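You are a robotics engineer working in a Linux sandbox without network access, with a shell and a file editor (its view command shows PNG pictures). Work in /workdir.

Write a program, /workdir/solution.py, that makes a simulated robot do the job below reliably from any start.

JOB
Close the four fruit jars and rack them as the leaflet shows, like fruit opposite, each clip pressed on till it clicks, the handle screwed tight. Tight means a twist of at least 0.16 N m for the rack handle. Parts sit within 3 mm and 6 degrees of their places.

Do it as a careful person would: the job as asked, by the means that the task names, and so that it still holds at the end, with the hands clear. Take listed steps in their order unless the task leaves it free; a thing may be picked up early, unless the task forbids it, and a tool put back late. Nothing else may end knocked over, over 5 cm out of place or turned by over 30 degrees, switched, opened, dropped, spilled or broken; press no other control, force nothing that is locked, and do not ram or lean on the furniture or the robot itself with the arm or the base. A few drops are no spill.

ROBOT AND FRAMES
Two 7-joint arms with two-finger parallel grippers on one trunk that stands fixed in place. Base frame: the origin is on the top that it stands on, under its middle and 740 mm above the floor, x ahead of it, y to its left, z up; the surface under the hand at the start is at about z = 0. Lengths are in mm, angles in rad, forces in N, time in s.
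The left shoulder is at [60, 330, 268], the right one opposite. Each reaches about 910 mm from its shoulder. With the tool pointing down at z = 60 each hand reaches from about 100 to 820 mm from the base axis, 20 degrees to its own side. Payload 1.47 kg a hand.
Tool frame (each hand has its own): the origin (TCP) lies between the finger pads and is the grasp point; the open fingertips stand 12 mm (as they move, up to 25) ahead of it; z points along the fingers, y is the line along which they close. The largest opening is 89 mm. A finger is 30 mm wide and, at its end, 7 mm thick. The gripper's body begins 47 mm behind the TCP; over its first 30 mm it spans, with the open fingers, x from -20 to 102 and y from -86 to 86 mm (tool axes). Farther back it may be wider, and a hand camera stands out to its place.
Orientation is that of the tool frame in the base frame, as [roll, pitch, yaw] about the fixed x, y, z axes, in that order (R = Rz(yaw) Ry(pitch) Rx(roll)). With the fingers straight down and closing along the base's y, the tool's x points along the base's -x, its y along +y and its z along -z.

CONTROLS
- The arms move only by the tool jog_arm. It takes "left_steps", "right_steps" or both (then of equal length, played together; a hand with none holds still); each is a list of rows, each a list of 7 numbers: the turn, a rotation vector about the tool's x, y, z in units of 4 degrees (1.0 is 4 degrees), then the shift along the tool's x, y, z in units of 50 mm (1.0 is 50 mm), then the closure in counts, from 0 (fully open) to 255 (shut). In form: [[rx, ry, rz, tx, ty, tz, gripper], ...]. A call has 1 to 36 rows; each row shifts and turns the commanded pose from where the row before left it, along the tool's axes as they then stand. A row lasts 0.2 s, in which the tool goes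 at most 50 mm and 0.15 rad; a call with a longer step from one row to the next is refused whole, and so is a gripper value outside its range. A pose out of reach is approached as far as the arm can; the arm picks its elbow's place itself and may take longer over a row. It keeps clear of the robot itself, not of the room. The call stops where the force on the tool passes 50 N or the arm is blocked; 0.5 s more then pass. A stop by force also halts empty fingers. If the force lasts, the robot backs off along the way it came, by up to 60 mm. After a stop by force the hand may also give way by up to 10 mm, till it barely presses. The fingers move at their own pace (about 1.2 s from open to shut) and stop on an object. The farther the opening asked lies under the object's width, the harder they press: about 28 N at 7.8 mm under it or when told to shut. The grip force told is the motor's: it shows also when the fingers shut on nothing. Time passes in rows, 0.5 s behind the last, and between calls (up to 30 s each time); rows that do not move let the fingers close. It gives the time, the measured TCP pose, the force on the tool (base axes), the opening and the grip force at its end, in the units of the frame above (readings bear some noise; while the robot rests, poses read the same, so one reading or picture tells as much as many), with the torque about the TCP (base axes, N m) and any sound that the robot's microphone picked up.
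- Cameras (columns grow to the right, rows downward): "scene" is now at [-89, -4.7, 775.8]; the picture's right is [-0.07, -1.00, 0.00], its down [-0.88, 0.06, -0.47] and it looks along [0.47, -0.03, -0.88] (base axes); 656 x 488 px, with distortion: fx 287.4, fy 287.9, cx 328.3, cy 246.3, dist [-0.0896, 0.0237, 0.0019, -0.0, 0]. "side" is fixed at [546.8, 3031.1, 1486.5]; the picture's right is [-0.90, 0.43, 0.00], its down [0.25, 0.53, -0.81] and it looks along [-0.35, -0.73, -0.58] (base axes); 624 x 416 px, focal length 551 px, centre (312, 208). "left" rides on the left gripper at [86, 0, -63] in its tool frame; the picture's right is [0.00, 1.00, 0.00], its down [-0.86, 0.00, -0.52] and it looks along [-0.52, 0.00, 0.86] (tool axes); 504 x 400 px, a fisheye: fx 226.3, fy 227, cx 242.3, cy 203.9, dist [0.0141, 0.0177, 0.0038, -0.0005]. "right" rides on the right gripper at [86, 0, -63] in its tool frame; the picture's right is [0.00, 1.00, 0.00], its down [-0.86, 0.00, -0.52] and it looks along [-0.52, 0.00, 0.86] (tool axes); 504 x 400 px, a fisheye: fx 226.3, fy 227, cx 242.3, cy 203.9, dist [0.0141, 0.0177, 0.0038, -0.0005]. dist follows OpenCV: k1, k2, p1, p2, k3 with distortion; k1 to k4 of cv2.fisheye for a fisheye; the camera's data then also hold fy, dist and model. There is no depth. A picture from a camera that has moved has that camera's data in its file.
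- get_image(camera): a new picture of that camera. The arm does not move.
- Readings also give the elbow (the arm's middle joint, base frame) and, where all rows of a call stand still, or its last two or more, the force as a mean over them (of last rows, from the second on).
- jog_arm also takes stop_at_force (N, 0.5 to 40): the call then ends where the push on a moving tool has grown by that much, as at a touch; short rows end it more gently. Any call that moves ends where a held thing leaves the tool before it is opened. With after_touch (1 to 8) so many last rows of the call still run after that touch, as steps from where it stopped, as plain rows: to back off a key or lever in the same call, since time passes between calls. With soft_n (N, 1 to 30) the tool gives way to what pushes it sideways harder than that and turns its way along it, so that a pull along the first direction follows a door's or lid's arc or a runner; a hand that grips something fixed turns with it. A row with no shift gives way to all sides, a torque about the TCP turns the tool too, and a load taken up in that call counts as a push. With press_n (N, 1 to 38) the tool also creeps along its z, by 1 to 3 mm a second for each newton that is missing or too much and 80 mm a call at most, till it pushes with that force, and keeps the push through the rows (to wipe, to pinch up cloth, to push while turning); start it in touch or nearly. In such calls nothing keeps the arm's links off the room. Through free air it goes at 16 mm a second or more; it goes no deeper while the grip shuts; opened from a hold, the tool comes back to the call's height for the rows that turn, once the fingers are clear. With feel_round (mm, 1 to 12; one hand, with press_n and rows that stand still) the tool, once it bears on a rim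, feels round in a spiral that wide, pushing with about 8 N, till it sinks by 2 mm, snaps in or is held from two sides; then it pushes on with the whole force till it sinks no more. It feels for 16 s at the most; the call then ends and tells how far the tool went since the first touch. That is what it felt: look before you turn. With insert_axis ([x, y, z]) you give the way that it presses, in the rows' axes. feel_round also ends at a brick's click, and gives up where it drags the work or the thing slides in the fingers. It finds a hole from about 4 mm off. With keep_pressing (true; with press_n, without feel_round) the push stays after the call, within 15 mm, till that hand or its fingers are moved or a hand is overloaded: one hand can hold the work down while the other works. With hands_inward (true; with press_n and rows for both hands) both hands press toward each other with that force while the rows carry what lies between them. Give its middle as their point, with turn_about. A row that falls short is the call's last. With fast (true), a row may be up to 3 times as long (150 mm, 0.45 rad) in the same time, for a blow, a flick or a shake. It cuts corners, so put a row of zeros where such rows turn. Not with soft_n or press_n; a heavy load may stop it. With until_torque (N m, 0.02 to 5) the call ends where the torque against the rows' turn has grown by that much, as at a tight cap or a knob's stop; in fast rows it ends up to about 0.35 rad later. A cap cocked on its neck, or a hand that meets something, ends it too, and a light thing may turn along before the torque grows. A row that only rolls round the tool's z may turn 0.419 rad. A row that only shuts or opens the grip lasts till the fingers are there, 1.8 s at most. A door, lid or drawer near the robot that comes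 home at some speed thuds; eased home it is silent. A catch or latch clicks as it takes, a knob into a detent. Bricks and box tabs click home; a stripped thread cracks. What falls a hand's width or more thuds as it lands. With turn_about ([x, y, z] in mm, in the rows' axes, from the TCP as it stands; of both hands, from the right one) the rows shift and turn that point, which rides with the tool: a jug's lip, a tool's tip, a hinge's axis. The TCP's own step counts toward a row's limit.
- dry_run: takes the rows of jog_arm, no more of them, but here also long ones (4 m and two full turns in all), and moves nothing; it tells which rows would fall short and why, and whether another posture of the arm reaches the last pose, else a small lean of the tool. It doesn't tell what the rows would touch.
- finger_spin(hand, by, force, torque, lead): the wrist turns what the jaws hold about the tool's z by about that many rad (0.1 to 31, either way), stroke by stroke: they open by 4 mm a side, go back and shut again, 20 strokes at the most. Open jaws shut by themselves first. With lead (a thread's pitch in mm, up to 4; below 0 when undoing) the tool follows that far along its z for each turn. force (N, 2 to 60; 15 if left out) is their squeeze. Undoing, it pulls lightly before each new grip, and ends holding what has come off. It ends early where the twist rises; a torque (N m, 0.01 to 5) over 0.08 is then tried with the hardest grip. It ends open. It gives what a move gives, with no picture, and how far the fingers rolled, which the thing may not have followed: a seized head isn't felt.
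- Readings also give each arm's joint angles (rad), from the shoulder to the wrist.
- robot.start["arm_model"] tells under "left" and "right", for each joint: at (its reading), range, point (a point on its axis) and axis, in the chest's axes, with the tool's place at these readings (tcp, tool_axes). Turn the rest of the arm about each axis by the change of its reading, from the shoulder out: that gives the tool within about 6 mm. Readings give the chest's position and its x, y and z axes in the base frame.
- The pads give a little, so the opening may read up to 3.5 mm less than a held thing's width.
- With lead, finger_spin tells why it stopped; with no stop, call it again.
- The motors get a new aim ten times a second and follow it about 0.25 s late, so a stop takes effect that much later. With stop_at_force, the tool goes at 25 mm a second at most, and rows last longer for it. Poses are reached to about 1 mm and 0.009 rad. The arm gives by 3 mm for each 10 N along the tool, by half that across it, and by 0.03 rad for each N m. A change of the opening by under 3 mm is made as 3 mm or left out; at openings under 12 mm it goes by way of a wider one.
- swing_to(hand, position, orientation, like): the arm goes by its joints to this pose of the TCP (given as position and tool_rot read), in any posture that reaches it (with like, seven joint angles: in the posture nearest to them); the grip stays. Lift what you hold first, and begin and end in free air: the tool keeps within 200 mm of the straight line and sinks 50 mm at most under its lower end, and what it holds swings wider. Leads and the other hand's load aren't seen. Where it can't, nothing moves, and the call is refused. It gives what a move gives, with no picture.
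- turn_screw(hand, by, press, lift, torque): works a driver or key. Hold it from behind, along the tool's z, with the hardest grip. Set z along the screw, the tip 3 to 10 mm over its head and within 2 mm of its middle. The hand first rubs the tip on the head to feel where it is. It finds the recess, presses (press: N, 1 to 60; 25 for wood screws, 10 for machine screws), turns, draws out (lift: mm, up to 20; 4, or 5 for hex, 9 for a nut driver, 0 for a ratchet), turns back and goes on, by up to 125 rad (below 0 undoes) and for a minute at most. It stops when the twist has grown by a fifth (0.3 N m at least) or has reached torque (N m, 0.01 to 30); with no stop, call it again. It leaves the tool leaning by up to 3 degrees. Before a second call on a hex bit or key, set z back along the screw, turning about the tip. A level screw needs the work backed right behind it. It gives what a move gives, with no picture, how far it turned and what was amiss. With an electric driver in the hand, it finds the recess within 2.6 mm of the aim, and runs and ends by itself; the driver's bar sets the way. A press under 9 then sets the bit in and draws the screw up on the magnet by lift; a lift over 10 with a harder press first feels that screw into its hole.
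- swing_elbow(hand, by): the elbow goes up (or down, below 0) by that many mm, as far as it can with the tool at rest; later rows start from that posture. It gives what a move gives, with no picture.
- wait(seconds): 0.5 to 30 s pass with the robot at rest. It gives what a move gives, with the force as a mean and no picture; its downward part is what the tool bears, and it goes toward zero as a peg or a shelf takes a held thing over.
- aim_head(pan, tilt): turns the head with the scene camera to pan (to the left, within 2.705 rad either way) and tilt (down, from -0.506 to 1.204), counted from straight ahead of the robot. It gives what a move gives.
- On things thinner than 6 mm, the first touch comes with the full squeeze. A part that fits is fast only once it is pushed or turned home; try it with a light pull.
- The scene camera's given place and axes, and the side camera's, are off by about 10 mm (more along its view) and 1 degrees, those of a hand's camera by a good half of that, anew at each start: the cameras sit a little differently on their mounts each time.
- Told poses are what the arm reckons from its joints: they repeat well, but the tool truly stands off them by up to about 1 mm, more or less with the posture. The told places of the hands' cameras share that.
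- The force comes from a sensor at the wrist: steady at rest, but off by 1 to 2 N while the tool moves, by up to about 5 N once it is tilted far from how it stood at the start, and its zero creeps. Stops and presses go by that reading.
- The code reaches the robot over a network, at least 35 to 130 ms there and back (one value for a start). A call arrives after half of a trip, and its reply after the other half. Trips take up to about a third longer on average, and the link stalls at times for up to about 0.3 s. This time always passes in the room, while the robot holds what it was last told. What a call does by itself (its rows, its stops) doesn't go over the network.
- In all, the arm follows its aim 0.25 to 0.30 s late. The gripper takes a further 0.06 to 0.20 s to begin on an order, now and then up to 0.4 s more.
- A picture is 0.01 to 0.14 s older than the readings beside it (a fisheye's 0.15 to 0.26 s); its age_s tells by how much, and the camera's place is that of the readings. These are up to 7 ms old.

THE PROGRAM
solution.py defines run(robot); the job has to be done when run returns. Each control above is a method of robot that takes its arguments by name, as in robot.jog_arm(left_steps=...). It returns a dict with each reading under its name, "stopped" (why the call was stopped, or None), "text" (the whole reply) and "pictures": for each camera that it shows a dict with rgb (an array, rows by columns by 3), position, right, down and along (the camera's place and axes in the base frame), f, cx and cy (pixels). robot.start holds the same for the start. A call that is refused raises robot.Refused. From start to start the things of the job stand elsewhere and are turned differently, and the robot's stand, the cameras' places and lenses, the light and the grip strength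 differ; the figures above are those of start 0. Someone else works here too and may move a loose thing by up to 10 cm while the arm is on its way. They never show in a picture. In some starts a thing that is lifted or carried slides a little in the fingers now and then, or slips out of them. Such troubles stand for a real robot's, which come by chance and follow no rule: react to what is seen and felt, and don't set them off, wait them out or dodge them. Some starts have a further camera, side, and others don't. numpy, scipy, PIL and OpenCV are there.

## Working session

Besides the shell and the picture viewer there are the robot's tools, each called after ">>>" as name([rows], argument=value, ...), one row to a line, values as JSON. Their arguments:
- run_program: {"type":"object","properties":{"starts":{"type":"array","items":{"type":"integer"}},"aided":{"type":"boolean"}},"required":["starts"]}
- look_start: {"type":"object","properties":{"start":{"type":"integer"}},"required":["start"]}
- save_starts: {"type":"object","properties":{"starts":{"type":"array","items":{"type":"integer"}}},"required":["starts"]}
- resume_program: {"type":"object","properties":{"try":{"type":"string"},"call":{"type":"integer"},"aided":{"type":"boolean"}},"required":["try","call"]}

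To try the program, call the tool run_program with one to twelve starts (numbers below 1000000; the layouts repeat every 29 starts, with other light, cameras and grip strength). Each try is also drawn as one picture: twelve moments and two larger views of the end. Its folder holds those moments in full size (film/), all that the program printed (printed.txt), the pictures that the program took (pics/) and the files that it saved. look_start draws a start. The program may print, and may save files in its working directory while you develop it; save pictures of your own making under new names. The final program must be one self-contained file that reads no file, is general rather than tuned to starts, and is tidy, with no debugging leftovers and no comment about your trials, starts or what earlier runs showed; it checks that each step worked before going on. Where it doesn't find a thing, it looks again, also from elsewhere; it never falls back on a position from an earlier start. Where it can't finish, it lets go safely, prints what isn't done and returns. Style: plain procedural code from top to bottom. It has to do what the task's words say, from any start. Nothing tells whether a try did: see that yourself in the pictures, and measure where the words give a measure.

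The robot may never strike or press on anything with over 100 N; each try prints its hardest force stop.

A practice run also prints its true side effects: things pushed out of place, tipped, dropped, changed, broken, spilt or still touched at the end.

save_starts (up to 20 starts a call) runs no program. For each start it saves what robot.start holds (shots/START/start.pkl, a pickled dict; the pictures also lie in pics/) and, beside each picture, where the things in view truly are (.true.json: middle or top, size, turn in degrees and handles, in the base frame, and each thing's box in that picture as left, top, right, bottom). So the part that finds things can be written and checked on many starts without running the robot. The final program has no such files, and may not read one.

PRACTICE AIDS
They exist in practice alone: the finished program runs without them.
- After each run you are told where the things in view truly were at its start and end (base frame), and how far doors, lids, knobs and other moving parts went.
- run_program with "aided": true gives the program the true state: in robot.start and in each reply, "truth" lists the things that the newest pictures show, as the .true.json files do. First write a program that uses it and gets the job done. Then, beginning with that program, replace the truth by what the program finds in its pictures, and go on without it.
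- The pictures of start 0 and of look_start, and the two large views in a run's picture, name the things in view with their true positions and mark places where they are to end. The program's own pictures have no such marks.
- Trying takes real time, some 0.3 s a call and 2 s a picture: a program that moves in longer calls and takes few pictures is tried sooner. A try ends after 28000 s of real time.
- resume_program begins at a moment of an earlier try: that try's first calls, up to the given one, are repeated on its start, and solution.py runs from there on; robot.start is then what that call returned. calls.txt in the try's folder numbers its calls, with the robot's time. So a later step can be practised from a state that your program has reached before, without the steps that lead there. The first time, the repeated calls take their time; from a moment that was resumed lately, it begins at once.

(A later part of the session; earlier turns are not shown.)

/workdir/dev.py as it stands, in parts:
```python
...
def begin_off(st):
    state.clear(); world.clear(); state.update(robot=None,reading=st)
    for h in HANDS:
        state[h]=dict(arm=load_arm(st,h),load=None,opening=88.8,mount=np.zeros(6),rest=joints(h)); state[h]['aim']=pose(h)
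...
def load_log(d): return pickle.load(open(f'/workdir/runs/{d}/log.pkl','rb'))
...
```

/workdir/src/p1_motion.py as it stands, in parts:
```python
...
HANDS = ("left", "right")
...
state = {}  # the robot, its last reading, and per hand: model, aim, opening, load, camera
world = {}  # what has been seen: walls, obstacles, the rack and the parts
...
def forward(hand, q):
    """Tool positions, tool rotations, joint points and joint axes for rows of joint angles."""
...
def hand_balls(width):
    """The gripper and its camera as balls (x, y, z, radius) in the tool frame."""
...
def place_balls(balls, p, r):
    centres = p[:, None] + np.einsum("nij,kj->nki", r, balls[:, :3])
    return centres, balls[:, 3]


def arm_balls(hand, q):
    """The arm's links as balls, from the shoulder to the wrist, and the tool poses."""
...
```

>>> run_program(starts=[1,2,3,4,6,7,9,10,13,15,17,28], aided=true)

```text
start 1: the program ran to its end; ended at 6 s after 3 calls; force stops 0; side effects: none; picture: runs/032_start1/film.png
truly, at the start (base frame, mm): preserving rack middle [361.0, -37.0, 15.0], turned -82.0 degrees; cherry jar middle [240.0, 125.0, 35.0], turned -94.0 degrees; rubber ring middle [175.0, -244.0, 18.0], turned -80.0 degrees; glass lid middle [176.0, 347.0, 7.0], turned -111.0 degrees; yellow plum jar middle [327.0, 132.0, 35.0], turned -77.0 degrees; rubber ring middle [190.0, -332.0, 18.0], turned -80.0 degrees; glass lid middle [351.0, 324.0, 7.0], turned -176.0 degrees; cherry jar middle [164.0, 231.0, 35.0], turned -59.0 degrees; rubber ring middle [264.0, -228.0, 18.0], turned -80.0 degrees; glass lid middle [422.0, 137.0, 7.0], turned -83.0 degrees; yellow plum jar middle [347.0, 243.0, 35.0], turned -78.0 degrees; rubber ring middle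 [279.0, -317.0, 18.0], turned -80.0 degrees; glass lid middle [444.0, 235.0, 7.0], turned -116.0 degrees; spring clip middle [138.0, -42.0, 8.0], turned 104.0 degrees; spring clip middle [529.0, -387.0, 8.0], turned -21.0 degrees; spring clip middle [431.0, -261.0, 8.0], turned -166.0 degrees
truly, at the end (base frame, mm): preserving rack middle [361.0, -37.0, 15.0], turned -82.0 degrees; cherry jar middle [240.0, 125.0, 35.0], turned -94.0 degrees; rubber ring middle [175.0, -244.0, 18.0], turned -80.0 degrees; glass lid middle [176.0, 347.0, 7.0], turned -111.0 degrees; yellow plum jar middle [327.0, 132.0, 35.0], turned -77.0 degrees; rubber ring middle [190.0, -332.0, 18.0], turned -80.0 degrees; glass lid middle [351.0, 324.0, 7.0], turned -176.0 degrees; cherry jar middle [164.0, 231.0, 35.0], turned -59.0 degrees; rubber ring middle [264.0, -228.0, 18.0], turned -80.0 degrees; glass lid middle [422.0, 137.0, 7.0], turned -83.0 degrees; yellow plum jar middle [347.0, 243.0, 35.0], turned -78.0 degrees; rubber ring middle [279.0, -317.0, 18.0], turned -80.0 degrees; glass lid middle [444.0, 235.0, 7.0], turned -116.0 degrees; spring clip middle [138.0, -42.0, 8.0], turned 104.0 degrees; spring clip middle [529.0, -387.0, 8.0], turned -21.0 degrees; spring clip middle [431.0, -261.0, 8.0], turned -166.0 degrees
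Starting a step over: stopped (right hand): the arm was blocked (forearm on something outside); the commanded pose is now the measured one.
Starting a step over: 'None_position'.
Starting a step over: 'None_position'.
Starting a step over: 'None_position'.
Starting a step over: 'None_position'.
Starting a step over: 'None_position'.
Starting a step over: 'None_position'.
Starting a step over: 'None_position'.
Starting a step over: 'None_position'.
Starting a step over: 'None_position'.
Starting a step over: 'None_position'.
Starting a step over: 'None_position'.
Starting a step over: 'None_position'.
Starting a step over: 'None_position'.
Starting a step over: 'None_position'.
Starting a step over: 'None_position'.
Starting a step over: 'None_position'.
Starting a step over: 'None_position'.
Starting a step over: None.
Starting a step over: 'None_position'.
Starting a step over: 'None_position'.
Starting a step over: 'None_position'.
Starting a step over: 'None_position'.
Starting a step over: 'None_position'.
Starting a step over: 'None_position'.
Starting a step over: 'None_position'.
Starting a step over: 'None_position'.
Not done: 4 of the jars not in place.
Not done: 4 of the rings not in place.
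Not done: 4 of the lids not in place.
Not done: 4 of the clips not in place.
Not done: the handle not screwed tight.

start 2: the program ran to its end; ended at 902 s after 629 calls; force stops 0; side effects: none; picture: runs/032_start2/film.png
truly, at the start (base frame, mm): preserving rack middle [389.0, -290.0, 15.0], turned -90.0 degrees; cherry jar middle [155.0, 44.0, 35.0], turned 98.0 degrees; rubber ring middle [270.0, -475.0, 18.0], turned -92.0 degrees; glass lid middle [260.0, 124.0, 7.0], turned 128.0 degrees; yellow plum jar middle [469.0, -99.0, 35.0], turned -155.0 degrees; rubber ring middle [268.0, -565.0, 18.0], turned -92.0 degrees; glass lid middle [235.0, -90.0, 7.0], turned -126.0 degrees; cherry jar middle [381.0, -30.0, 35.0], turned 178.0 degrees; rubber ring middle [360.0, -477.0, 18.0], turned -92.0 degrees; glass lid middle [194.0, -265.0, 7.0], turned 65.0 degrees; yellow plum jar middle [457.0, 119.0, 35.0], turned -24.0 degrees; rubber ring middle [358.0, -567.0, 18.0], turned -92.0 degrees; glass lid middle [482.0, -4.0, 7.0], turned -47.0 degrees; spring clip middle [511.0, -377.0, 8.0], turned -101.0 degrees; spring clip middle [206.0, -369.0, 8.0], turned -151.0 degrees; spring clip middle [460.0, -506.0, 8.0], turned 93.0 degrees
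truly, at the end (base frame, mm): preserving rack middle [389.0, -290.0, 15.0], turned -90.0 degrees; cherry jar middle [434.0, -245.0, 43.0], turned 48.0 degrees; rubber ring middle [435.0, -245.0, 70.0], turned -44.0 degrees; glass lid middle [435.0, -245.0, 78.0], turned 78.0 degrees; yellow plum jar middle [434.0, -333.0, 43.0], turned 135.0 degrees; rubber ring middle [346.0, -335.0, 70.0], turned -15.0 degrees; glass lid middle [346.0, -245.0, 78.0], turned -155.0 degrees; cherry jar middle [345.0, -335.0, 43.0], turned 85.0 degrees; rubber ring middle [346.0, -245.0, 70.0], turned -37.0 degrees; glass lid middle [345.0, -335.0, 78.0], turned 97.0 degrees; yellow plum jar middle [346.0, -246.0, 43.0], turned -13.0 degrees; rubber ring middle [435.0, -333.0, 70.0], turned -67.0 degrees; glass lid middle [340.0, -100.0, 7.0], turned -167.0 degrees; spring clip middle [511.0, -377.0, 8.0], turned -101.0 degrees; spring clip middle [206.0, -369.0, 8.0], turned -151.0 degrees; spring clip middle [460.0, -506.0, 8.0], turned 93.0 degrees
Starting a step over: the fingers landed on the lid.
Starting a step over: the lid doesn't sit right.
Starting a step over: the lid isn't between the fingers.
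Starting a step over: the lid isn't where it was.
Starting a step over: the lid won't go down into its place.
Starting a step over: the lid finds nothing to rest on.
Starting a step over: the lid finds nothing to rest on.
Starting a step over: the lid finds nothing to rest on.
Starting a step over: the lid finds nothing to rest on.
Starting a step over: the lid finds nothing to rest on.
Starting a step over: the lid finds nothing to rest on.
Starting a step over: the lid finds nothing to rest on.
Starting a step over: the lid finds nothing to rest on.
Starting a step over: the lid finds nothing to rest on.
Starting a step over: the lid finds nothing to rest on.
Starting a step over: the lid finds nothing to rest on.
Starting a step over: the lid finds nothing to rest on.
Not done: 2 of the lids not in place.
Not done: 4 of the clips not in place.
Not done: the handle not screwed tight.

start 3: the program ran to its end; ended at 732 s after 523 calls; force stops 0; side effects: none; picture: runs/032_start3/film.png
truly, at the start (base frame, mm): preserving rack middle [292.0, -285.0, 15.0], turned 94.0 degrees; cherry jar middle [352.0, -127.0, 35.0], turned -178.0 degrees; rubber ring middle [309.0, -480.0, 18.0], turned -90.0 degrees; glass lid middle [150.0, 57.0, 7.0], turned 82.0 degrees; yellow plum jar middle [488.0, -219.0, 35.0], turned -175.0 degrees; rubber ring middle [309.0, -570.0, 18.0], turned -90.0 degrees; glass lid middle [250.0, 58.0, 7.0], turned -103.0 degrees; cherry jar middle [184.0, -83.0, 35.0], turned 58.0 degrees; rubber ring middle [399.0, -480.0, 18.0], turned -90.0 degrees; glass lid middle [444.0, 73.0, 7.0], turned 111.0 degrees; yellow plum jar middle [336.0, -20.0, 35.0], turned -85.0 degrees; rubber ring middle [399.0, -570.0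, 18.0], turned -90.0 degrees; glass lid middle [446.0, -44.0, 7.0], turned -157.0 degrees; spring clip middle [471.0, -338.0, 8.0], turned -29.0 degrees; spring clip middle [135.0, -456.0, 8.0], turned 93.0 degrees; spring clip middle [497.0, -548.0, 8.0], turned -160.0 degrees
truly, at the end (base frame, mm): preserving rack middle [292.0, -286.0, 15.0], turned 94.0 degrees; cherry jar middle [333.0, -239.0, 43.0], turned 135.0 degrees; rubber ring middle [243.0, -244.0, 70.0], turned -35.0 degrees; glass lid middle [150.0, 57.0, 7.0], turned 82.0 degrees; yellow plum jar middle [340.0, -327.0, 43.0], turned 178.0 degrees; rubber ring middle [339.0, -327.0, 70.0], turned -36.0 degrees; glass lid middle [319.0, -79.0, 7.0], turned -133.0 degrees; cherry jar middle [251.0, -331.0, 43.0], turned -51.0 degrees; rubber ring middle [334.0, -238.0, 70.0], turned -76.0 degrees; glass lid middle [333.0, -238.0, 78.0], turned 86.0 degrees; yellow plum jar middle [244.0, -245.0, 43.0], turned -91.0 degrees; rubber ring middle [251.0, -332.0, 70.0], turned 167.0 degrees; glass lid middle [446.0, -44.0, 7.0], turned -157.0 degrees; spring clip middle [471.0, -338.0, 8.0], turned -29.0 degrees; spring clip middle [135.0, -456.0, 8.0], turned 93.0 degrees; spring clip middle [497.0, -548.0, 8.0], turned -160.0 degrees
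Starting a step over: the cherry isn't between the fingers.
Starting a step over: can't get to the rack: swing_to was refused: it found no way there; nothing moved.
Starting a step over: can't get to the rack: swing_to was refused: it found no way there; nothing moved.
Starting a step over: can't get to the rack: swing_to was refused: it found no way there; nothing moved.
Starting a step over: can't get to the rack: swing_to was refused: it found no way there; nothing moved.
Starting a step over: can't get to the rack: swing_to was refused: it found no way there; nothing moved.
Starting a step over: can't get to the rack: swing_to was refused: it found no way there; nothing moved.
Starting a step over: can't get to the rack: swing_to was refused: it found no way there; nothing moved.
Starting a step over: can't get to the rack: swing_to was refused: it found no way there; nothing moved.
Starting a step over: can't get to the rack: swing_to was refused: it found no way there; nothing moved.
Not done: 3 of the lids not in place.
Not done: 4 of the clips not in place.
Not done: the handle not screwed tight.

start 4: the program ran to its end; ended at 250 s after 203 calls; force stops 0; side effects: none; picture: runs/032_start4/film.png
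truly, at the start (base frame, mm): preserving rack middle [354.0, -206.0, 15.0], turned -85.0 degrees; cherry jar middle [167.0, 21.0, 35.0], turned 145.0 degrees; rubber ring middle [238.0, -382.0, 18.0], turned -92.0 degrees; glass lid middle [388.0, 66.0, 7.0], turned -10.0 degrees; yellow plum jar middle [292.0, -24.0, 35.0], turned -78.0 degrees; rubber ring middle [235.0, -472.0, 18.0], turned -92.0 degrees; glass lid middle [278.0, 198.0, 7.0], turned 47.0 degrees; cherry jar middle [151.0, -209.0, 35.0], turned 90.0 degrees; rubber ring middle [328.0, -385.0, 18.0], turned -92.0 degrees; glass lid middle [443.0, -27.0, 7.0], turned -89.0 degrees; yellow plum jar middle [138.0, 237.0, 35.0], turned 42.0 degrees; rubber ring middle [325.0, -475.0, 18.0], turned -92.0 degrees; glass lid middle [371.0, 177.0, 7.0], turned -92.0 degrees; spring clip middle [174.0, -284.0, 8.0], turned 175.0 degrees; spring clip middle [448.0, -405.0, 21.0], turned 11.0 degrees; spring clip middle [459.0, -471.0, 8.0], turned -99.0 degrees
truly, at the end (base frame, mm): preserving rack middle [354.0, -206.0, 15.0], turned -85.0 degrees; cherry jar middle [394.0, -159.0, 43.0], turned 100.0 degrees; rubber ring middle [238.0, -382.0, 18.0], turned -92.0 degrees; glass lid middle [388.0, 66.0, 7.0], turned -10.0 degrees; yellow plum jar middle [306.0, -167.0, 43.0], turned -102.0 degrees; rubber ring middle [235.0, -472.0, 18.0], turned -92.0 degrees; glass lid middle [278.0, 198.0, 7.0], turned 47.0 degrees; cherry jar middle [151.0, -209.0, 35.0], turned 90.0 degrees; rubber ring middle [328.0, -385.0, 18.0], turned -92.0 degrees; glass lid middle [443.0, -27.0, 7.0], turned -89.0 degrees; yellow plum jar middle [138.0, 237.0, 35.0], turned 42.0 degrees; rubber ring middle [325.0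, -475.0, 18.0], turned -92.0 degrees; glass lid middle [371.0, 177.0, 7.0], turned -92.0 degrees; spring clip middle [174.0, -284.0, 8.0], turned 175.0 degrees; spring clip middle [448.0, -405.0, 21.0], turned 11.0 degrees; spring clip middle [459.0, -471.0, 8.0], turned -99.0 degrees
Starting a step over: can't get to the plum: swing_to was refused: it found no way there; nothing moved.
Starting a step over: can't get to the cherry: swing_to was refused: it found no way there; nothing moved.
Starting a step over: can't get to the cherry: swing_to was refused: it found no way there; nothing moved.
Starting a step over: can't get to the cherry: swing_to was refused: it found no way there; nothing moved.
Starting a step over: can't get to the cherry: swing_to was refused: it found no way there; nothing moved.
Starting a step over: can't get to the cherry: swing_to was refused: it found no way there; nothing moved.
Starting a step over: can't get to the cherry: swing_to was refused: it found no way there; nothing moved.
Starting a step over: can't get to the cherry: swing_to was refused: it found no way there; nothing moved.
Starting a step over: can't get to the cherry: swing_to was refused: it found no way there; nothing moved.
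Starting a step over: can't get to the cherry: swing_to was refused: it found no way there; nothing moved.
Not done: 2 of the jars not in place.
Not done: 4 of the rings not in place.
Not done: 4 of the lids not in place.
Not done: 4 of the clips not in place.
Not done: the handle not screwed tight.

start 6: the program ran to its end; ended at 1309 s after 817 calls; force stops 0; side effects: none; picture: runs/032_start6/film.png
truly, at the start (base frame, mm): preserving rack middle [371.0, -41.0, 15.0], turned 85.0 degrees; cherry jar middle [161.0, -48.0, 35.0], turned -130.0 degrees; rubber ring middle [259.0, -230.0, 18.0], turned -90.0 degrees; glass lid middle [195.0, 259.0, 7.0], turned 56.0 degrees; yellow plum jar middle [236.0, 161.0, 35.0], turned -57.0 degrees; rubber ring middle [259.0, -320.0, 18.0], turned -90.0 degrees; glass lid middle [443.0, 374.0, 7.0], turned 90.0 degrees; cherry jar middle [100.0, 59.0, 35.0], turned 15.0 degrees; rubber ring middle [349.0, -230.0, 18.0], turned -90.0 degrees; glass lid middle [433.0, 215.0, 7.0], turned 78.0 degrees; yellow plum jar middle [437.0, 123.0, 35.0], turned 118.0 degrees; rubber ring middle [349.0, -320.0, 18.0], turned -90.0 degrees; glass lid middle [305.0, 322.0, 7.0], turned 120.0 degrees; spring clip middle [139.0, -164.0, 8.0], turned -92.0 degrees; spring clip middle [423.0, -252.0, 8.0], turned 89.0 degrees; spring clip middle [430.0, -455.0, 8.0], turned -168.0 degrees
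truly, at the end (base frame, mm): preserving rack middle [371.0, -42.0, 15.0], turned 84.0 degrees; cherry jar middle [324.0, -82.0, 43.0], turned 153.0 degrees; rubber ring middle [332.0, 5.0, 70.0], turned -40.0 degrees; glass lid middle [324.0, -81.0, 78.0], turned 21.0 degrees; yellow plum jar middle [332.0, 5.0, 43.0], turned -12.0 degrees; rubber ring middle [411.0, -91.0, 70.0], turned -59.0 degrees; glass lid middle [420.0, -2.0, 78.0], turned 32.0 degrees; cherry jar middle [420.0, -3.0, 43.0], turned -101.0 degrees; rubber ring middle [420.0, -3.0, 70.0], turned -63.0 degrees; glass lid middle [411.0, -91.0, 78.0], turned 42.0 degrees; yellow plum jar middle [411.0, -90.0, 43.0], turned 104.0 degrees; rubber ring middle [325.0, -82.0, 70.0], turned -44.0 degrees; glass lid middle [331.0, 5.0, 78.0], turned 64.0 degrees; spring clip middle [420.0, -3.0, 79.0], turned -96.0 degrees; spring clip middle [332.0, 5.0, 79.0], turned -96.0 degrees; spring clip middle [411.0, -90.0, 79.0], turned -95.0 degrees
Starting a step over: stopped (right hand): the arm was blocked (forearm on something outside); the commanded pose is now the measured one.

start 7: the program ran to its end; ended at 1124 s after 759 calls; force stops 1, the hardest at 50 N; side effects: none; picture: runs/032_start7/film.png
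truly, at the start (base frame, mm): preserving rack middle [185.0, -46.0, 15.0], turned 10.0 degrees; cherry jar middle [184.0, 233.0, 35.0], turned -120.0 degrees; rubber ring middle [259.0, -230.0, 18.0], turned -90.0 degrees; glass lid middle [314.0, 138.0, 7.0], turned 176.0 degrees; yellow plum jar middle [311.0, 248.0, 35.0], turned 44.0 degrees; rubber ring middle [259.0, -320.0, 18.0], turned -90.0 degrees; glass lid middle [519.0, 203.0, 7.0], turned -178.0 degrees; cherry jar middle [351.0, 14.0, 35.0], turned 171.0 degrees; rubber ring middle [349.0, -230.0, 18.0], turned -90.0 degrees; glass lid middle [417.0, 106.0, 7.0], turned -165.0 degrees; yellow plum jar middle [216.0, 355.0, 35.0], turned -14.0 degrees; rubber ring middle [349.0, -320.0, 18.0], turned -90.0 degrees; glass lid middle [407.0, 209.0, 7.0], turned -112.0 degrees; spring clip middle [302.0, -434.0, 8.0], turned -150.0 degrees; spring clip middle [564.0, -362.0, 8.0], turned -90.0 degrees; spring clip middle [414.0, -448.0, 8.0], turned 55.0 degrees
truly, at the end (base frame, mm): preserving rack middle [185.0, -46.0, 15.0], turned 10.0 degrees; cherry jar middle [222.0, 6.0, 43.0], turned -120.0 degrees; rubber ring middle [221.0, 6.0, 70.0], turned -28.0 degrees; glass lid middle [133.0, -9.0, 78.0], turned 75.0 degrees; yellow plum jar middle [236.0, -83.0, 43.0], turned 64.0 degrees; rubber ring middle [236.0, -82.0, 70.0], turned -38.0 degrees; glass lid middle [519.0, 203.0, 7.0], turned -178.0 degrees; cherry jar middle [148.0, -98.0, 43.0], turned 70.0 degrees; rubber ring middle [134.0, -9.0, 70.0], turned -49.0 degrees; glass lid middle [147.0, -98.0, 78.0], turned 94.0 degrees; yellow plum jar middle [134.0, -9.0, 43.0], turned 66.0 degrees; rubber ring middle [148.0, -97.0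, 70.0], turned -55.0 degrees; glass lid middle [222.0, 5.0, 78.0], turned -113.0 degrees; spring clip middle [302.0, -434.0, 8.0], turned -150.0 degrees; spring clip middle [564.0, -362.0, 8.0], turned -90.0 degrees; spring clip middle [414.0, -448.0, 8.0], turned 55.0 degrees
Going on without the left hand: stopped (right hand): the force on the tool passed its limit at 50 N (the readings are from after the stop); the commanded pose is now the measured one.
Starting a step over: the ring isn't between the fingers.
Starting a step over: no lid is to be seen.
Starting a step over: no lid is to be seen.
Starting a step over: no lid is to be seen.
Starting a step over: no lid is to be seen.
Starting a step over: no lid is to be seen.
Starting a step over: no lid is to be seen.
Starting a step over: no lid is to be seen.
Starting a step over: no lid is to be seen.
Starting a step over: no lid is to be seen.
Not done: 1 of the lids not in place.
Not done: 4 of the clips not in place.
Not done: the handle not screwed tight.

start 9: the program ran to its end; ended at 1202 s after 785 calls; force stops 0; side effects: none; picture: runs/032_start9/film.png
truly, at the start (base frame, mm): preserving rack middle [365.0, -202.0, 15.0], turned -98.0 degrees; cherry jar middle [157.0, -164.0, 35.0], turned 143.0 degrees; rubber ring middle [259.0, -380.0, 18.0], turned -90.0 degrees; glass lid middle [254.0, 156.0, 7.0], turned -15.0 degrees; yellow plum jar middle [200.0, -49.0, 35.0], turned 11.0 degrees; rubber ring middle [259.0, -470.0, 18.0], turned -90.0 degrees; glass lid middle [291.0, 8.0, 7.0], turned 176.0 degrees; cherry jar middle [142.0, 63.0, 35.0], turned -114.0 degrees; rubber ring middle [349.0, -380.0, 18.0], turned -90.0 degrees; glass lid middle [433.0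, -20.0, 7.0], turned -82.0 degrees; yellow plum jar middle [398.0, 171.0, 35.0], turned -117.0 degrees; rubber ring middle [349.0, -470.0, 18.0], turned -90.0 degrees; glass lid middle [371.0, 83.0, 7.0], turned -93.0 degrees; spring clip middle [447.0, -373.0, 21.0], turned 7.0 degrees; spring clip middle [247.0, -604.0, 8.0], turned 19.0 degrees; spring clip middle [532.0, -461.0, 8.0], turned -101.0 degrees
truly, at the end (base frame, mm): preserving rack middle [365.0, -202.0, 15.0], turned -98.0 degrees; cherry jar middle [316.0, -238.0, 43.0], turned 124.0 degrees; rubber ring middle [414.0, -164.0, 70.0], turned -80.0 degrees; glass lid middle [414.0, -164.0, 78.0], turned -59.0 degrees; yellow plum jar middle [329.0, -151.0, 43.0], turned -88.0 degrees; rubber ring middle [316.0, -238.0, 70.0], turned -29.0 degrees; glass lid middle [316.0, -238.0, 78.0], turned 118.0 degrees; cherry jar middle [414.0, -164.0, 43.0], turned -136.0 degrees; rubber ring middle [329.0, -151.0, 70.0], turned -49.0 degrees; glass lid middle [404.0, -252.0, 78.0], turned -121.0 degrees; yellow plum jar middle [403.0, -252.0, 43.0], turned -175.0 degrees; rubber ring middle [404.0, -252.0, 70.0], turned -49.0 degrees; glass lid middle [328.0, -152.0, 78.0], turned -112.0 degrees; spring clip middle [414.0, -164.0, 79.0], turned 84.0 degrees; spring clip middle [403.0, -252.0, 79.0], turned -97.0 degrees; spring clip middle [329.0, -151.0, 79.0], turned 82.0 degrees
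Starting a step over: the fingers landed on the plum.
Starting a step over: the plum isn't where it was.

start 10: the program ran to its end; ended at 893 s after 565 calls; force stops 0; side effects: none; picture: runs/032_start10/film.png
truly, at the start (base frame, mm): preserving rack middle [389.0, -290.0, 15.0], turned -90.0 degrees; cherry jar middle [215.0, -314.0, 35.0], turned 105.0 degrees; rubber ring middle [309.0, -480.0, 18.0], turned -90.0 degrees; glass lid middle [355.0, 93.0, 7.0], turned 93.0 degrees; yellow plum jar middle [403.0, -117.0, 35.0], turned -88.0 degrees; rubber ring middle [309.0, -570.0, 18.0], turned -90.0 degrees; glass lid middle [465.0, 98.0, 7.0], turned -139.0 degrees; cherry jar middle [314.0, -115.0, 35.0], turned 152.0 degrees; rubber ring middle [399.0, -480.0, 18.0], turned -90.0 degrees; glass lid middle [483.0, -105.0, 7.0], turned 95.0 degrees; yellow plum jar middle [393.0, -22.0, 35.0], turned -172.0 degrees; rubber ring middle [399.0, -570.0, 18.0], turned -90.0 degrees; glass lid middle [164.0, -200.0, 7.0], turned -1.0 degrees; spring clip middle [588.0, -583.0, 8.0], turned -29.0 degrees; spring clip middle [188.0, -418.0, 8.0], turned -49.0 degrees; spring clip middle [511.0, -287.0, 8.0], turned -90.0 degrees
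truly, at the end (base frame, mm): preserving rack middle [389.0, -290.0, 15.0], turned -90.0 degrees; cherry jar middle [346.0, -333.0, 43.0], turned 135.0 degrees; rubber ring middle [346.0, -246.0, 70.0], turned -58.0 degrees; glass lid middle [346.0, -246.0, 78.0], turned 44.0 degrees; yellow plum jar middle [434.0, -335.0, 43.0], turned 21.0 degrees; rubber ring middle [433.0, -335.0, 70.0], turned -37.0 degrees; glass lid middle [432.0, -245.0, 78.0], turned -169.0 degrees; cherry jar middle [433.0, -245.0, 43.0], turned 42.0 degrees; rubber ring middle [433.0, -245.0, 70.0], turned -60.0 degrees; glass lid middle [346.0, -334.0, 78.0], turned 65.0 degrees; yellow plum jar middle [346.0, -246.0, 43.0], turned 74.0 degrees; rubber ring middle [346.0, -333.0, 70.0], turned -59.0 degrees; glass lid middle [433.0, -334.0, 78.0], turned 130.0 degrees; spring clip middle [346.0, -246.0, 79.0], turned -90.0 degrees; spring clip middle [188.0, -418.0, 8.0], turned -49.0 degrees; spring clip middle [511.0, -287.0, 8.0], turned -90.0 degrees
Starting a step over: the arm falls short.
Starting a step over: the arm falls short.
Starting a step over: the arm falls short.
Starting a step over: the arm falls short.
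Starting a step over: the arm falls short.
Starting a step over: the arm falls short.
Starting a step over: the arm falls short.
Starting a step over: the arm falls short.
Starting a step over: the arm falls short.
Starting a step over: the arm falls short.
Not done: 2 of the clips not in place.
Not done: the handle not screwed tight.

start 13: the program ran to its end; ended at 543 s after 430 calls; force stops 0; side effects: none; picture: runs/032_start13/film.png
truly, at the start (base frame, mm): preserving rack middle [355.0, -59.0, 15.0], turned -87.0 degrees; cherry jar middle [156.0, 63.0, 35.0], turned -114.0 degrees; rubber ring middle [259.0, -230.0, 18.0], turned -90.0 degrees; glass lid middle [268.0, 252.0, 7.0], turned -33.0 degrees; yellow plum jar middle [171.0, -69.0, 35.0], turned -115.0 degrees; rubber ring middle [259.0, -320.0, 18.0], turned -90.0 degrees; glass lid middle [152.0, 220.0, 7.0], turned -81.0 degrees; cherry jar middle [259.0, 144.0, 35.0], turned 70.0 degrees; rubber ring middle [349.0, -230.0, 18.0], turned -90.0 degrees; glass lid middle [373.0, 132.0, 7.0], turned -102.0 degrees; yellow plum jar middle [355.0, 227.0, 35.0], turned -88.0 degrees; rubber ring middle [349.0, -320.0, 18.0], turned -90.0 degrees; glass lid middle [439.0, 224.0, 7.0], turned -104.0 degrees; spring clip middle [445.0, -195.0, 21.0], turned 0.0 degrees; spring clip middle [331.0, -435.0, 8.0], turned -143.0 degrees; spring clip middle [471.0, -288.0, 8.0], turned -1.0 degrees
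truly, at the end (base frame, mm): preserving rack middle [355.0, -59.0, 15.0], turned -87.0 degrees; cherry jar middle [314.0, -105.0, 43.0], turned 138.0 degrees; rubber ring middle [397.0, -12.0, 70.0], turned -61.0 degrees; glass lid middle [396.0, -12.0, 78.0], turned -61.0 degrees; yellow plum jar middle [401.0, -101.0, 43.0], turned 36.0 degrees; rubber ring middle [314.0, -104.0, 70.0], turned -81.0 degrees; glass lid middle [152.0, 220.0, 7.0], turned -81.0 degrees; cherry jar middle [396.0, -13.0, 43.0], turned 63.0 degrees; rubber ring middle [308.0, -17.0, 70.0], turned -38.0 degrees; glass lid middle [314.0, -104.0, 78.0], turned -110.0 degrees; yellow plum jar middle [309.0, -17.0, 43.0], turned -140.0 degrees; rubber ring middle [402.0, -101.0, 70.0], turned -77.0 degrees; glass lid middle [308.0, -17.0, 78.0], turned -151.0 degrees; spring clip middle [445.0, -195.0, 21.0], turned 0.0 degrees; spring clip middle [471.0, -288.0, 8.0], turned -1.0 degrees; spring clip middle [431.0, -419.0, 8.0], turned 108.0 degrees
Starting a step over: can't get to the lid: swing_to was refused: it found no way there; nothing moved.
Starting a step over: can't get to the lid: swing_to was refused: it found no way there; nothing moved.
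Starting a step over: can't get to the lid: swing_to was refused: it found no way there; nothing moved.
Starting a step over: can't get to the lid: swing_to was refused: it found no way there; nothing moved.
Starting a step over: can't get to the lid: swing_to was refused: it found no way there; nothing moved.
Starting a step over: can't get to the lid: swing_to was refused: it found no way there; nothing moved.
Starting a step over: can't get to the lid: swing_to was refused: it found no way there; nothing moved.
Starting a step over: can't get to the lid: swing_to was refused: it found no way there; nothing moved.
Starting a step over: can't get to the lid: swing_to was refused: it found no way there; nothing moved.
Starting a step over: can't get to the lid: swing_to was refused: it found no way there; nothing moved.
Not done: 1 of the lids not in place.
Not done: 4 of the clips not in place.
Not done: the handle not screwed tight.

start 15: the program ran to its end; ended at 1777 s after 1289 calls; force stops 0; side effects: none; picture: runs/032_start15/film.png
truly, at the start (base frame, mm): preserving rack middle [341.0, -201.0, 15.0], turned -86.0 degrees; cherry jar middle [298.0, -44.0, 35.0], turned -76.0 degrees; rubber ring middle [216.0, -385.0, 18.0], turned -83.0 degrees; glass lid middle [306.0, 165.0, 7.0], turned 61.0 degrees; yellow plum jar middle [402.0, 165.0, 35.0], turned 144.0 degrees; rubber ring middle [227.0, -474.0, 18.0], turned -83.0 degrees; glass lid middle [207.0, 219.0, 7.0], turned 96.0 degrees; cherry jar middle [186.0, 58.0, 35.0], turned -64.0 degrees; rubber ring middle [305.0, -374.0, 18.0], turned -83.0 degrees; glass lid middle [425.0, -20.0, 7.0], turned -55.0 degrees; yellow plum jar middle [135.0, -229.0, 35.0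], turned 147.0 degrees; rubber ring middle [316.0, -463.0, 18.0], turned -83.0 degrees; glass lid middle [289.0, 56.0, 7.0], turned -160.0 degrees; spring clip middle [541.0, -449.0, 8.0], turned -93.0 degrees; spring clip middle [391.0, -602.0, 8.0], turned -14.0 degrees; spring clip middle [496.0, -556.0, 8.0], turned -53.0 degrees
truly, at the end (base frame, mm): preserving rack middle [341.0, -201.0, 15.0], turned -86.0 degrees; cherry jar middle [300.0, -249.0, 43.0], turned -122.0 degrees; rubber ring middle [296.0, -161.0, 70.0], turned -69.0 degrees; glass lid middle [295.0, -161.0, 78.0], turned 35.0 degrees; yellow plum jar middle [296.0, -160.0, 43.0], turned 179.0 degrees; rubber ring middle [390.0, -243.0, 70.0], turned -29.0 degrees; glass lid middle [383.0, -155.0, 78.0], turned 50.0 degrees; cherry jar middle [383.0, -155.0, 43.0], turned -147.0 degrees; rubber ring middle [383.0, -155.0, 70.0], turned -46.0 degrees; glass lid middle [390.0, -243.0, 78.0], turned -67.0 degrees; yellow plum jar middle [389.0, -243.0, 43.0], turned 161.0 degrees; rubber ring middle [300.0, -249.0, 70.0], turned -32.0 degrees; glass lid middle [299.0, -248.0, 78.0], turned 151.0 degrees; spring clip middle [296.0, -160.0, 79.0], turned 94.0 degrees; spring clip middle [389.0, -243.0, 79.0], turned -86.0 degrees; spring clip middle [300.0, -249.0, 79.0], turned 93.0 degrees
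Starting a step over: the lid isn't between the fingers.
Starting a step over: no handle is to be seen.
Starting a step over: no handle is to be seen.
Starting a step over: no handle is to be seen.
Starting a step over: no handle is to be seen.
Starting a step over: no handle is to be seen.
Starting a step over: no handle is to be seen.
Starting a step over: no handle is to be seen.
Starting a step over: no handle is to be seen.
Starting a step over: no handle is to be seen.
Not done: the handle not screwed tight.

start 17: the program ran to its end; ended at 1408 s after 962 calls; force stops 0; side effects: pressed on wall left with the arm or base; picture: runs/032_start17/film.png
truly, at the start (base frame, mm): preserving rack middle [331.0, -48.0, 15.0], turned -87.0 degrees; cherry jar middle [302.0, 215.0, 35.0], turned 15.0 degrees; rubber ring middle [210.0, -270.0, 18.0], turned -80.0 degrees; glass lid middle [175.0, 342.0, 7.0], turned -16.0 degrees; yellow plum jar middle [516.0, 218.0, 35.0], turned -13.0 degrees; rubber ring middle [225.0, -358.0, 18.0], turned -80.0 degrees; glass lid middle [291.0, 113.0, 7.0], turned -157.0 degrees; cherry jar middle [144.0, -36.0, 35.0], turned -85.0 degrees; rubber ring middle [299.0, -255.0, 18.0], turned -80.0 degrees; glass lid middle [156.0, 86.0, 7.0], turned -44.0 degrees; yellow plum jar middle [201.0, 232.0, 35.0], turned -172.0 degrees; rubber ring middle [314.0, -343.0, 18.0], turned -80.0 degrees; glass lid middle [421.0, 222.0, 7.0], turned -165.0 degrees; spring clip middle [443.0, -177.0, 21.0], turned -4.0 degrees; spring clip middle [416.0, -248.0, 21.0], turned -21.0 degrees; spring clip middle [439.0, -399.0, 8.0], turned -6.0 degrees
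truly, at the end (base frame, mm): preserving rack middle [331.0, -49.0, 15.0], turned -88.0 degrees; cherry jar middle [373.0, -3.0, 43.0], turned -35.0 degrees; rubber ring middle [289.0, -3.0, 75.0], turned -15.0 degrees; glass lid middle [175.0, 342.0, 7.0], turned -16.0 degrees; yellow plum jar middle [376.0, -90.0, 43.0], turned 39.0 degrees; rubber ring middle [225.0, -358.0, 18.0], turned -80.0 degrees; glass lid middle [291.0, 113.0, 7.0], turned -157.0 degrees; cherry jar middle [289.0, -95.0, 43.0], turned 167.0 degrees; rubber ring middle [373.0, -3.0, 70.0], turned -24.0 degrees; glass lid middle [156.0, 86.0, 7.0], turned -44.0 degrees; yellow plum jar middle [287.0, -6.0, 43.0], turned -119.0 degrees; rubber ring middle [201.0, 221.0, 2.0], turned -22.0 degrees; glass lid middle [421.0, 222.0, 7.0], turned -165.0 degrees; spring clip middle [443.0, -177.0, 21.0], turned -4.0 degrees; spring clip middle [416.0, -248.0, 21.0], turned -21.0 degrees; spring clip middle [439.0, -399.0, 8.0], turned -6.0 degrees
Going on without the left hand: stopped (right hand): the arm was blocked (forearm on something outside); the commanded pose is now the measured one.
Starting a step over: the cherry isn't between the fingers.
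Starting a step over: the plum has moved.
Starting a step over: the ring doesn't sit right.
Starting a step over: the fingers landed on the ring.
Starting a step over: the fingers landed on the ring.
Starting a step over: the ring can't be brought to its place.
Starting a step over: the ring can't be brought to its place.
Starting a step over: the ring can't be brought to its place.
Starting a step over: the ring can't be brought to its place.
Starting a step over: the ring can't be brought to its place.
Starting a step over: the ring can't be brought to its place.
Not done: 3 of the rings not in place.
Not done: 4 of the lids not in place.
Not done: 4 of the clips not in place.
Not done: the handle not screwed tight.

start 28: the program ran to its end; ended at 436 s after 338 calls; force stops 0; side effects: none; picture: runs/032_start28/film.png
truly, at the start (base frame, mm): preserving rack middle [368.0, -31.0, 15.0], turned -95.0 degrees; cherry jar middle [179.0, -12.0, 35.0], turned -153.0 degrees; rubber ring middle [174.0, -243.0, 18.0], turned -75.0 degrees; glass lid middle [176.0, 337.0, 7.0], turned 156.0 degrees; yellow plum jar middle [284.0, 266.0, 35.0], turned 118.0 degrees; rubber ring middle [198.0, -330.0, 18.0], turned -75.0 degrees; glass lid middle [387.0, 325.0, 7.0], turned 171.0 degrees; cherry jar middle [125.0, 80.0, 35.0], turned 10.0 degrees; rubber ring middle [261.0, -219.0, 18.0], turned -75.0 degrees; glass lid middle [325.0, 142.0, 7.0], turned 20.0 degrees; yellow plum jar middle [22.0, 160.0, 35.0], turned 69.0 degrees; rubber ring middle [285.0, -306.0, 18.0], turned -75.0 degrees; glass lid middle [453.0, 201.0, 7.0], turned -100.0 degrees; spring clip middle [531.0, -421.0, 8.0], turned -147.0 degrees; spring clip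 middle [552.0, -325.0, 8.0], turned 176.0 degrees; spring clip middle [424.0, -274.0, 8.0], turned -129.0 degrees
truly, at the end (base frame, mm): preserving rack middle [368.0, -31.0, 15.0], turned -95.0 degrees; cherry jar middle [320.0, -71.0, 43.0], turned -88.0 degrees; rubber ring middle [174.0, -243.0, 18.0], turned -75.0 degrees; glass lid middle [176.0, 337.0, 7.0], turned 156.0 degrees; yellow plum jar middle [327.0, 17.0, 43.0], turned 163.0 degrees; rubber ring middle [198.0, -330.0, 18.0], turned -75.0 degrees; glass lid middle [387.0, 325.0, 7.0], turned 171.0 degrees; cherry jar middle [416.0, 10.0, 43.0], turned -64.0 degrees; rubber ring middle [417.0, 11.0, 70.0], turned -51.0 degrees; glass lid middle [325.0, 142.0, 7.0], turned 20.0 degrees; yellow plum jar middle [408.0, -79.0, 43.0], turned 115.0 degrees; rubber ring middle [328.0, 17.0, 70.0], turned -50.0 degrees; glass lid middle [453.0, 201.0, 7.0], turned -100.0 degrees; spring clip middle [531.0, -421.0, 8.0], turned -147.0 degrees; spring clip middle [552.0, -325.0, 8.0], turned 176.0 degrees; spring clip middle [424.0, -274.0, 8.0], turned -129.0 degrees
Starting a step over: can't get to the ring: swing_to was refused: it found no way there; nothing moved.
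Starting a step over: the arm falls short.
Starting a step over: can't get to the ring: swing_to was refused: it found no way there; nothing moved.
Starting a step over: the arm falls short.
Starting a step over: can't get to the ring: swing_to was refused: it found no way there; nothing moved.
Starting a step over: can't get to the ring: swing_to was refused: it found no way there; nothing moved.
Starting a step over: can't get to the ring: swing_to was refused: it found no way there; nothing moved.
Starting a step over: can't get to the ring: swing_to was refused: it found no way there; nothing moved.
Starting a step over: can't get to the ring: swing_to was refused: it found no way there; nothing moved.
Starting a step over: can't get to the ring: swing_to was refused: it found no way there; nothing moved.
Not done: 2 of the rings not in place.
Not done: 4 of the lids not in place.
Not done: 4 of the clips not in place.
Not done: the handle not screwed tight.
```

```bash
cd /workdir; cp -r src src_032; cat > t31.py <<'E'
exec(open('dev.py').read())
np.set_printoptions(precision=2,suppress=True,linewidth=220)
for d in sys.argv[1:]:
    L=load_log(d); C=L['calls']; begin_off(L['start']); world.update(L['world'])
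    for h in HANDS: state[h]['arm']=L['arms'][h]
    print(d,'edge',world['bench']['edge'],world['bench']['side'])
    for i,c in enumerate(C):
        s=c['reading'].get('stopped') or ''
        if 'blocked' in s or 'limit' in s:
            h='right' if 'right hand' in s else 'left'
            print(' ',c['reading']['time'],c['tag'],s[:70])
            for x in C[max(0,i-3):i+1]:
                if h+'_joint angles' not in x['reading']: continue
                q=np.array(x['reading'][h+'_joint angles']); cen,rad,p,r=arm_balls(h,q); y=cen[0,:,1]-rad; k=y[2:].argmin()+2
                hb,hr=place_balls(hand_balls(88),p,r)
                print('    q',q,'tcp',p[0].round(),'ball',k,cen[0,k].round(),'ymin',y[k].round(),'hand ymin',(hb[0,:,1]-hr).min().round(),'xmin',(cen[0,:,0]-rad).min().round(),'zmax',(cen[0,:,2]+rad).max().round(),'F',x['reading'][h+'_force'])
E
python t31.py 032_start1 032_start6 032_start7 032_start17; head -c 900 runs/032_start1/calls.txt
```

```text
032_start1 edge 487.0 [ 0. -1.  0.]
  5.5 traced/survey/overview/look_at/take_turn/park/travel stopped (right hand): the arm was blocked (forearm on something outsid
    q [ 0.34 -0.43 -0.05  2.17 -0.02  1.4  -2.84] tcp [ 400. -233.  326.] ball 7 [  17. -438.  555.] ymin -494.0 hand ymin -319.0 xmin -91.0 zmax 675.0 F [0.2, 0.0, 0.1]
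    q [ 0.02 -0.62  0.03  1.59 -0.    1.49 -2.06] tcp [ 386. -309.  651.] ball 7 [ -64. -416.  538.] ymin -472.0 hand ymin -367.0 xmin -139.0 zmax 904.0 F [0.2, 0.0, -0.1]
    q [ 0.38 -0.74  0.14  1.53 -0.32  1.66 -1.08] tcp [ 291. -256.  687.] ball 7 [ -52. -457.  528.] ymin -513.0 hand ymin -311.0 xmin -151.0 zmax 921.0 F [0.0, 0.3, -0.3]
032_start6 edge 487.0 [ 0. -1.  0.]
  1082.7 traced/add_handle/start_handle/fetch/pick/aim_at/take_turn/park/travel stopped (right hand): the arm was blocked (forearm on something outsid
    q [ 0.16  0.35  0.57  1.14 -0.18  2.05 -0.61] tcp [448. -89. 392.] ball 7 [ 249. -343.  513.] ymin -399.0 hand ymin -126.0 xmin -10.0 zmax 697.0 F [0.7, 0.9, 1.3]
    q [ 0.02 -0.14  0.46  1.26 -0.11  1.9  -0.41] tcp [ 416. -159.  545.] ball 7 [ 105. -382.  570.] ymin -438.0 hand ymin -216.0 xmin -28.0 zmax 855.0 F [0.4, 0.7, 1.6]
    q [ 0.05 -0.61  0.2   1.37 -0.06  1.76 -0.2 ] tcp [ 311. -244.  681.] ball 7 [ -49. -408.  547.] ymin -464.0 hand ymin -322.0 xmin -138.0 zmax 942.0 F [-0.1, 1.1, 0.9]
    q [ 0.46 -0.76  0.26  1.4  -0.43  1.84  0.16] tcp [ 220. -242.  711.] ball 7 [ -42. -457.  531.] ymin -513.0 hand ymin -318.0 xmin -149.0 zmax 935.0 F [-0.5, 1.0, 1.2]
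032_start7 edge 481.0 [ 0. -1.  0.]
  64.3 traced/survey/calibrate/look_at/take_turn/park/travel stopped (right hand): the force on the tool passed its limit at 50 N (
    q [ 0.61 -0.2   0.13  1.94  0.07  1.38  0.09] tcp [362. -30. 337.] ball 7 [ 108. -391.  568.] ymin -447.0 hand ymin -105.0 xmin -58.0 zmax 688.0 F [0.1, 0.0, 0.2]
    q [ 0.1  -0.43  0.14  1.64  0.07  1.55  0.01] tcp [ 424. -212.  547.] ball 7 [   3. -413.  561.] ymin -469.0 hand ymin -302.0 xmin -98.0 zmax 843.0 F [0.2, 0.5, 0.3]
    q [-0.57 -0.63 -0.13  1.53  0.58  1.85 -0.34] tcp [ 311. -386.  652.] ball 13 [  93. -469.  778.] ymin -511.0 hand ymin -486.0 xmin -162.0 zmax 901.0 F [-2.2, -2.5, 0.1]
032_start17 edge 487.0 [ 0. -1.  0.]
  56.3 traced/survey/calibrate/look_at/take_turn/park/travel stopped (right hand): the arm was blocked (forearm on something outsid
    q [ 0.27 -0.5   0.45  2.19  0.22  0.87 -0.3 ] tcp [386.  -0. 396.] ball 7 [   9. -399.  565.] ymin -455.0 hand ymin -88.0 xmin -110.0 zmax 683.0 F [-0.1, 0.0, 0.2]
    q [ 0.06 -0.57  0.43  1.65  0.08  1.09 -0.21] tcp [392. -61. 668.] ball 7 [ -26. -391.  559.] ymin -447.0 hand ymin -150.0 xmin -129.0 zmax 871.0 F [-0.1, 0.2, 0.4]
    q [ 0.55 -0.84  0.51  1.52 -0.46  1.61  0.28] tcp [ 150. -121.  725.] ball 7 [ -51. -454.  529.] ymin -510.0 hand ymin -204.0 xmin -184.0 zmax 884.0 F [0.1, 0.5, 0.4]
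1 1.2 s jog_arm
2 3.2 s swing_to
3 5.5 s swing_to
```

```bash
cd /workdir && cat > t32.py <<'E'
exec(open('dev.py').read())
np.set_printoptions(precision=2,suppress=True,linewidth=220)
for d in sys.argv[1:]:
    L=load_log(d); C=L['calls']; begin_off(L['start']); print(d,L['world']['bench']['edge']); n=0
    for i,c in enumerate(C):
        if c['tag'].endswith('park/travel') and n<9:
            n+=1
            h=[h for h in HANDS if np.abs(np.array(c['reading'][h+'_joint angles'])-(C[i-1]['reading'].get(h+'_joint angles') or c['reading'][h+'_joint angles'])).max()>0.02] or ['right']; h=h[0]
            q=np.array(c['reading'][h+'_joint angles']); p,r,pts,_=forward(h,q)
            print('  ',c['reading']['time'],h,q,'wrist r',np.hypot(*(pts[0,5]-pts[0,0])[:2]).round(),'fkerr',np.linalg.norm(p[0]-c['reading'][h+'_position']).round(1))
E
python t32.py 032_start9 032_start13
```

```text
032_start9 637.0
   2.7 right [ 1.96 -0.64 -1.45  1.63 -0.64  1.6  -2.62] wrist r 433.0 fkerr 0.5
   4.3 right [ 1.26 -0.34 -1.15  1.45 -0.1   1.77 -2.63] wrist r 349.0 fkerr 0.4
   5.8 right [ 0.56 -0.06 -0.81  1.26  0.42  1.95 -2.63] wrist r 336.0 fkerr 1.0
   8.1 right [ 0.54 -0.58 -0.41  1.39  0.21  1.77 -1.32] wrist r 157.0 fkerr 0.2
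   11.1 right [ 1.67 -0.9   0.37  1.41 -1.01  2.07  0.68] wrist r 175.0 fkerr 0.2
   25.2 left [ 0.88 -1.1  -0.01  1.5   0.02  1.6  -0.02] wrist r 175.0 fkerr 0.4
   59.0 right [ 0.49 -0.56  0.09  1.91 -0.06  1.39 -0.16] wrist r 207.0 fkerr 0.8
   61.8 right [ 1.59 -0.92  0.34  1.42 -0.95  2.01  0.66] wrist r 174.0 fkerr 0.5
   83.0 right [ 1.59 -0.92  0.34  1.42 -0.95  2.01  0.65] wrist r 174.0 fkerr 0.5
032_start13 481.0
   3.5 right [-0.54 -0.84  0.41  1.79  0.2   1.54  1.38] wrist r 162.0 fkerr 0.8
   5.8 right [ 0.01 -1.1   0.    1.5  -0.01  1.6   0.01] wrist r 176.0 fkerr 0.2
   20.0 left [ 0.88 -1.1  -0.01  1.5   0.02  1.6  -0.02] wrist r 176.0 fkerr 1.0
   52.8 right [ 0.29 -0.25  0.15  2.14  0.08  1.17 -0.19] wrist r 329.0 fkerr 0.5
   54.3 right [-0.24 -0.72  0.23  2.3   0.22  1.08 -0.27] wrist r 199.0 fkerr 0.5
   56.8 right [-0.93 -0.96 -0.3   1.44  0.82  1.91 -0.58] wrist r 173.0 fkerr 0.7
   84.5 right [-0.93 -0.96 -0.3   1.44  0.82  1.91 -0.58] wrist r 174.0 fkerr 0.3
   86.8 left [-0.2  -0.92 -0.34  1.42  0.95  2.02 -0.65] wrist r 175.0 fkerr 0.5
   331.8 right [ 0.4  -0.21  0.14  2.1   0.03  1.    0.53] wrist r 340.0 fkerr 0.5
```

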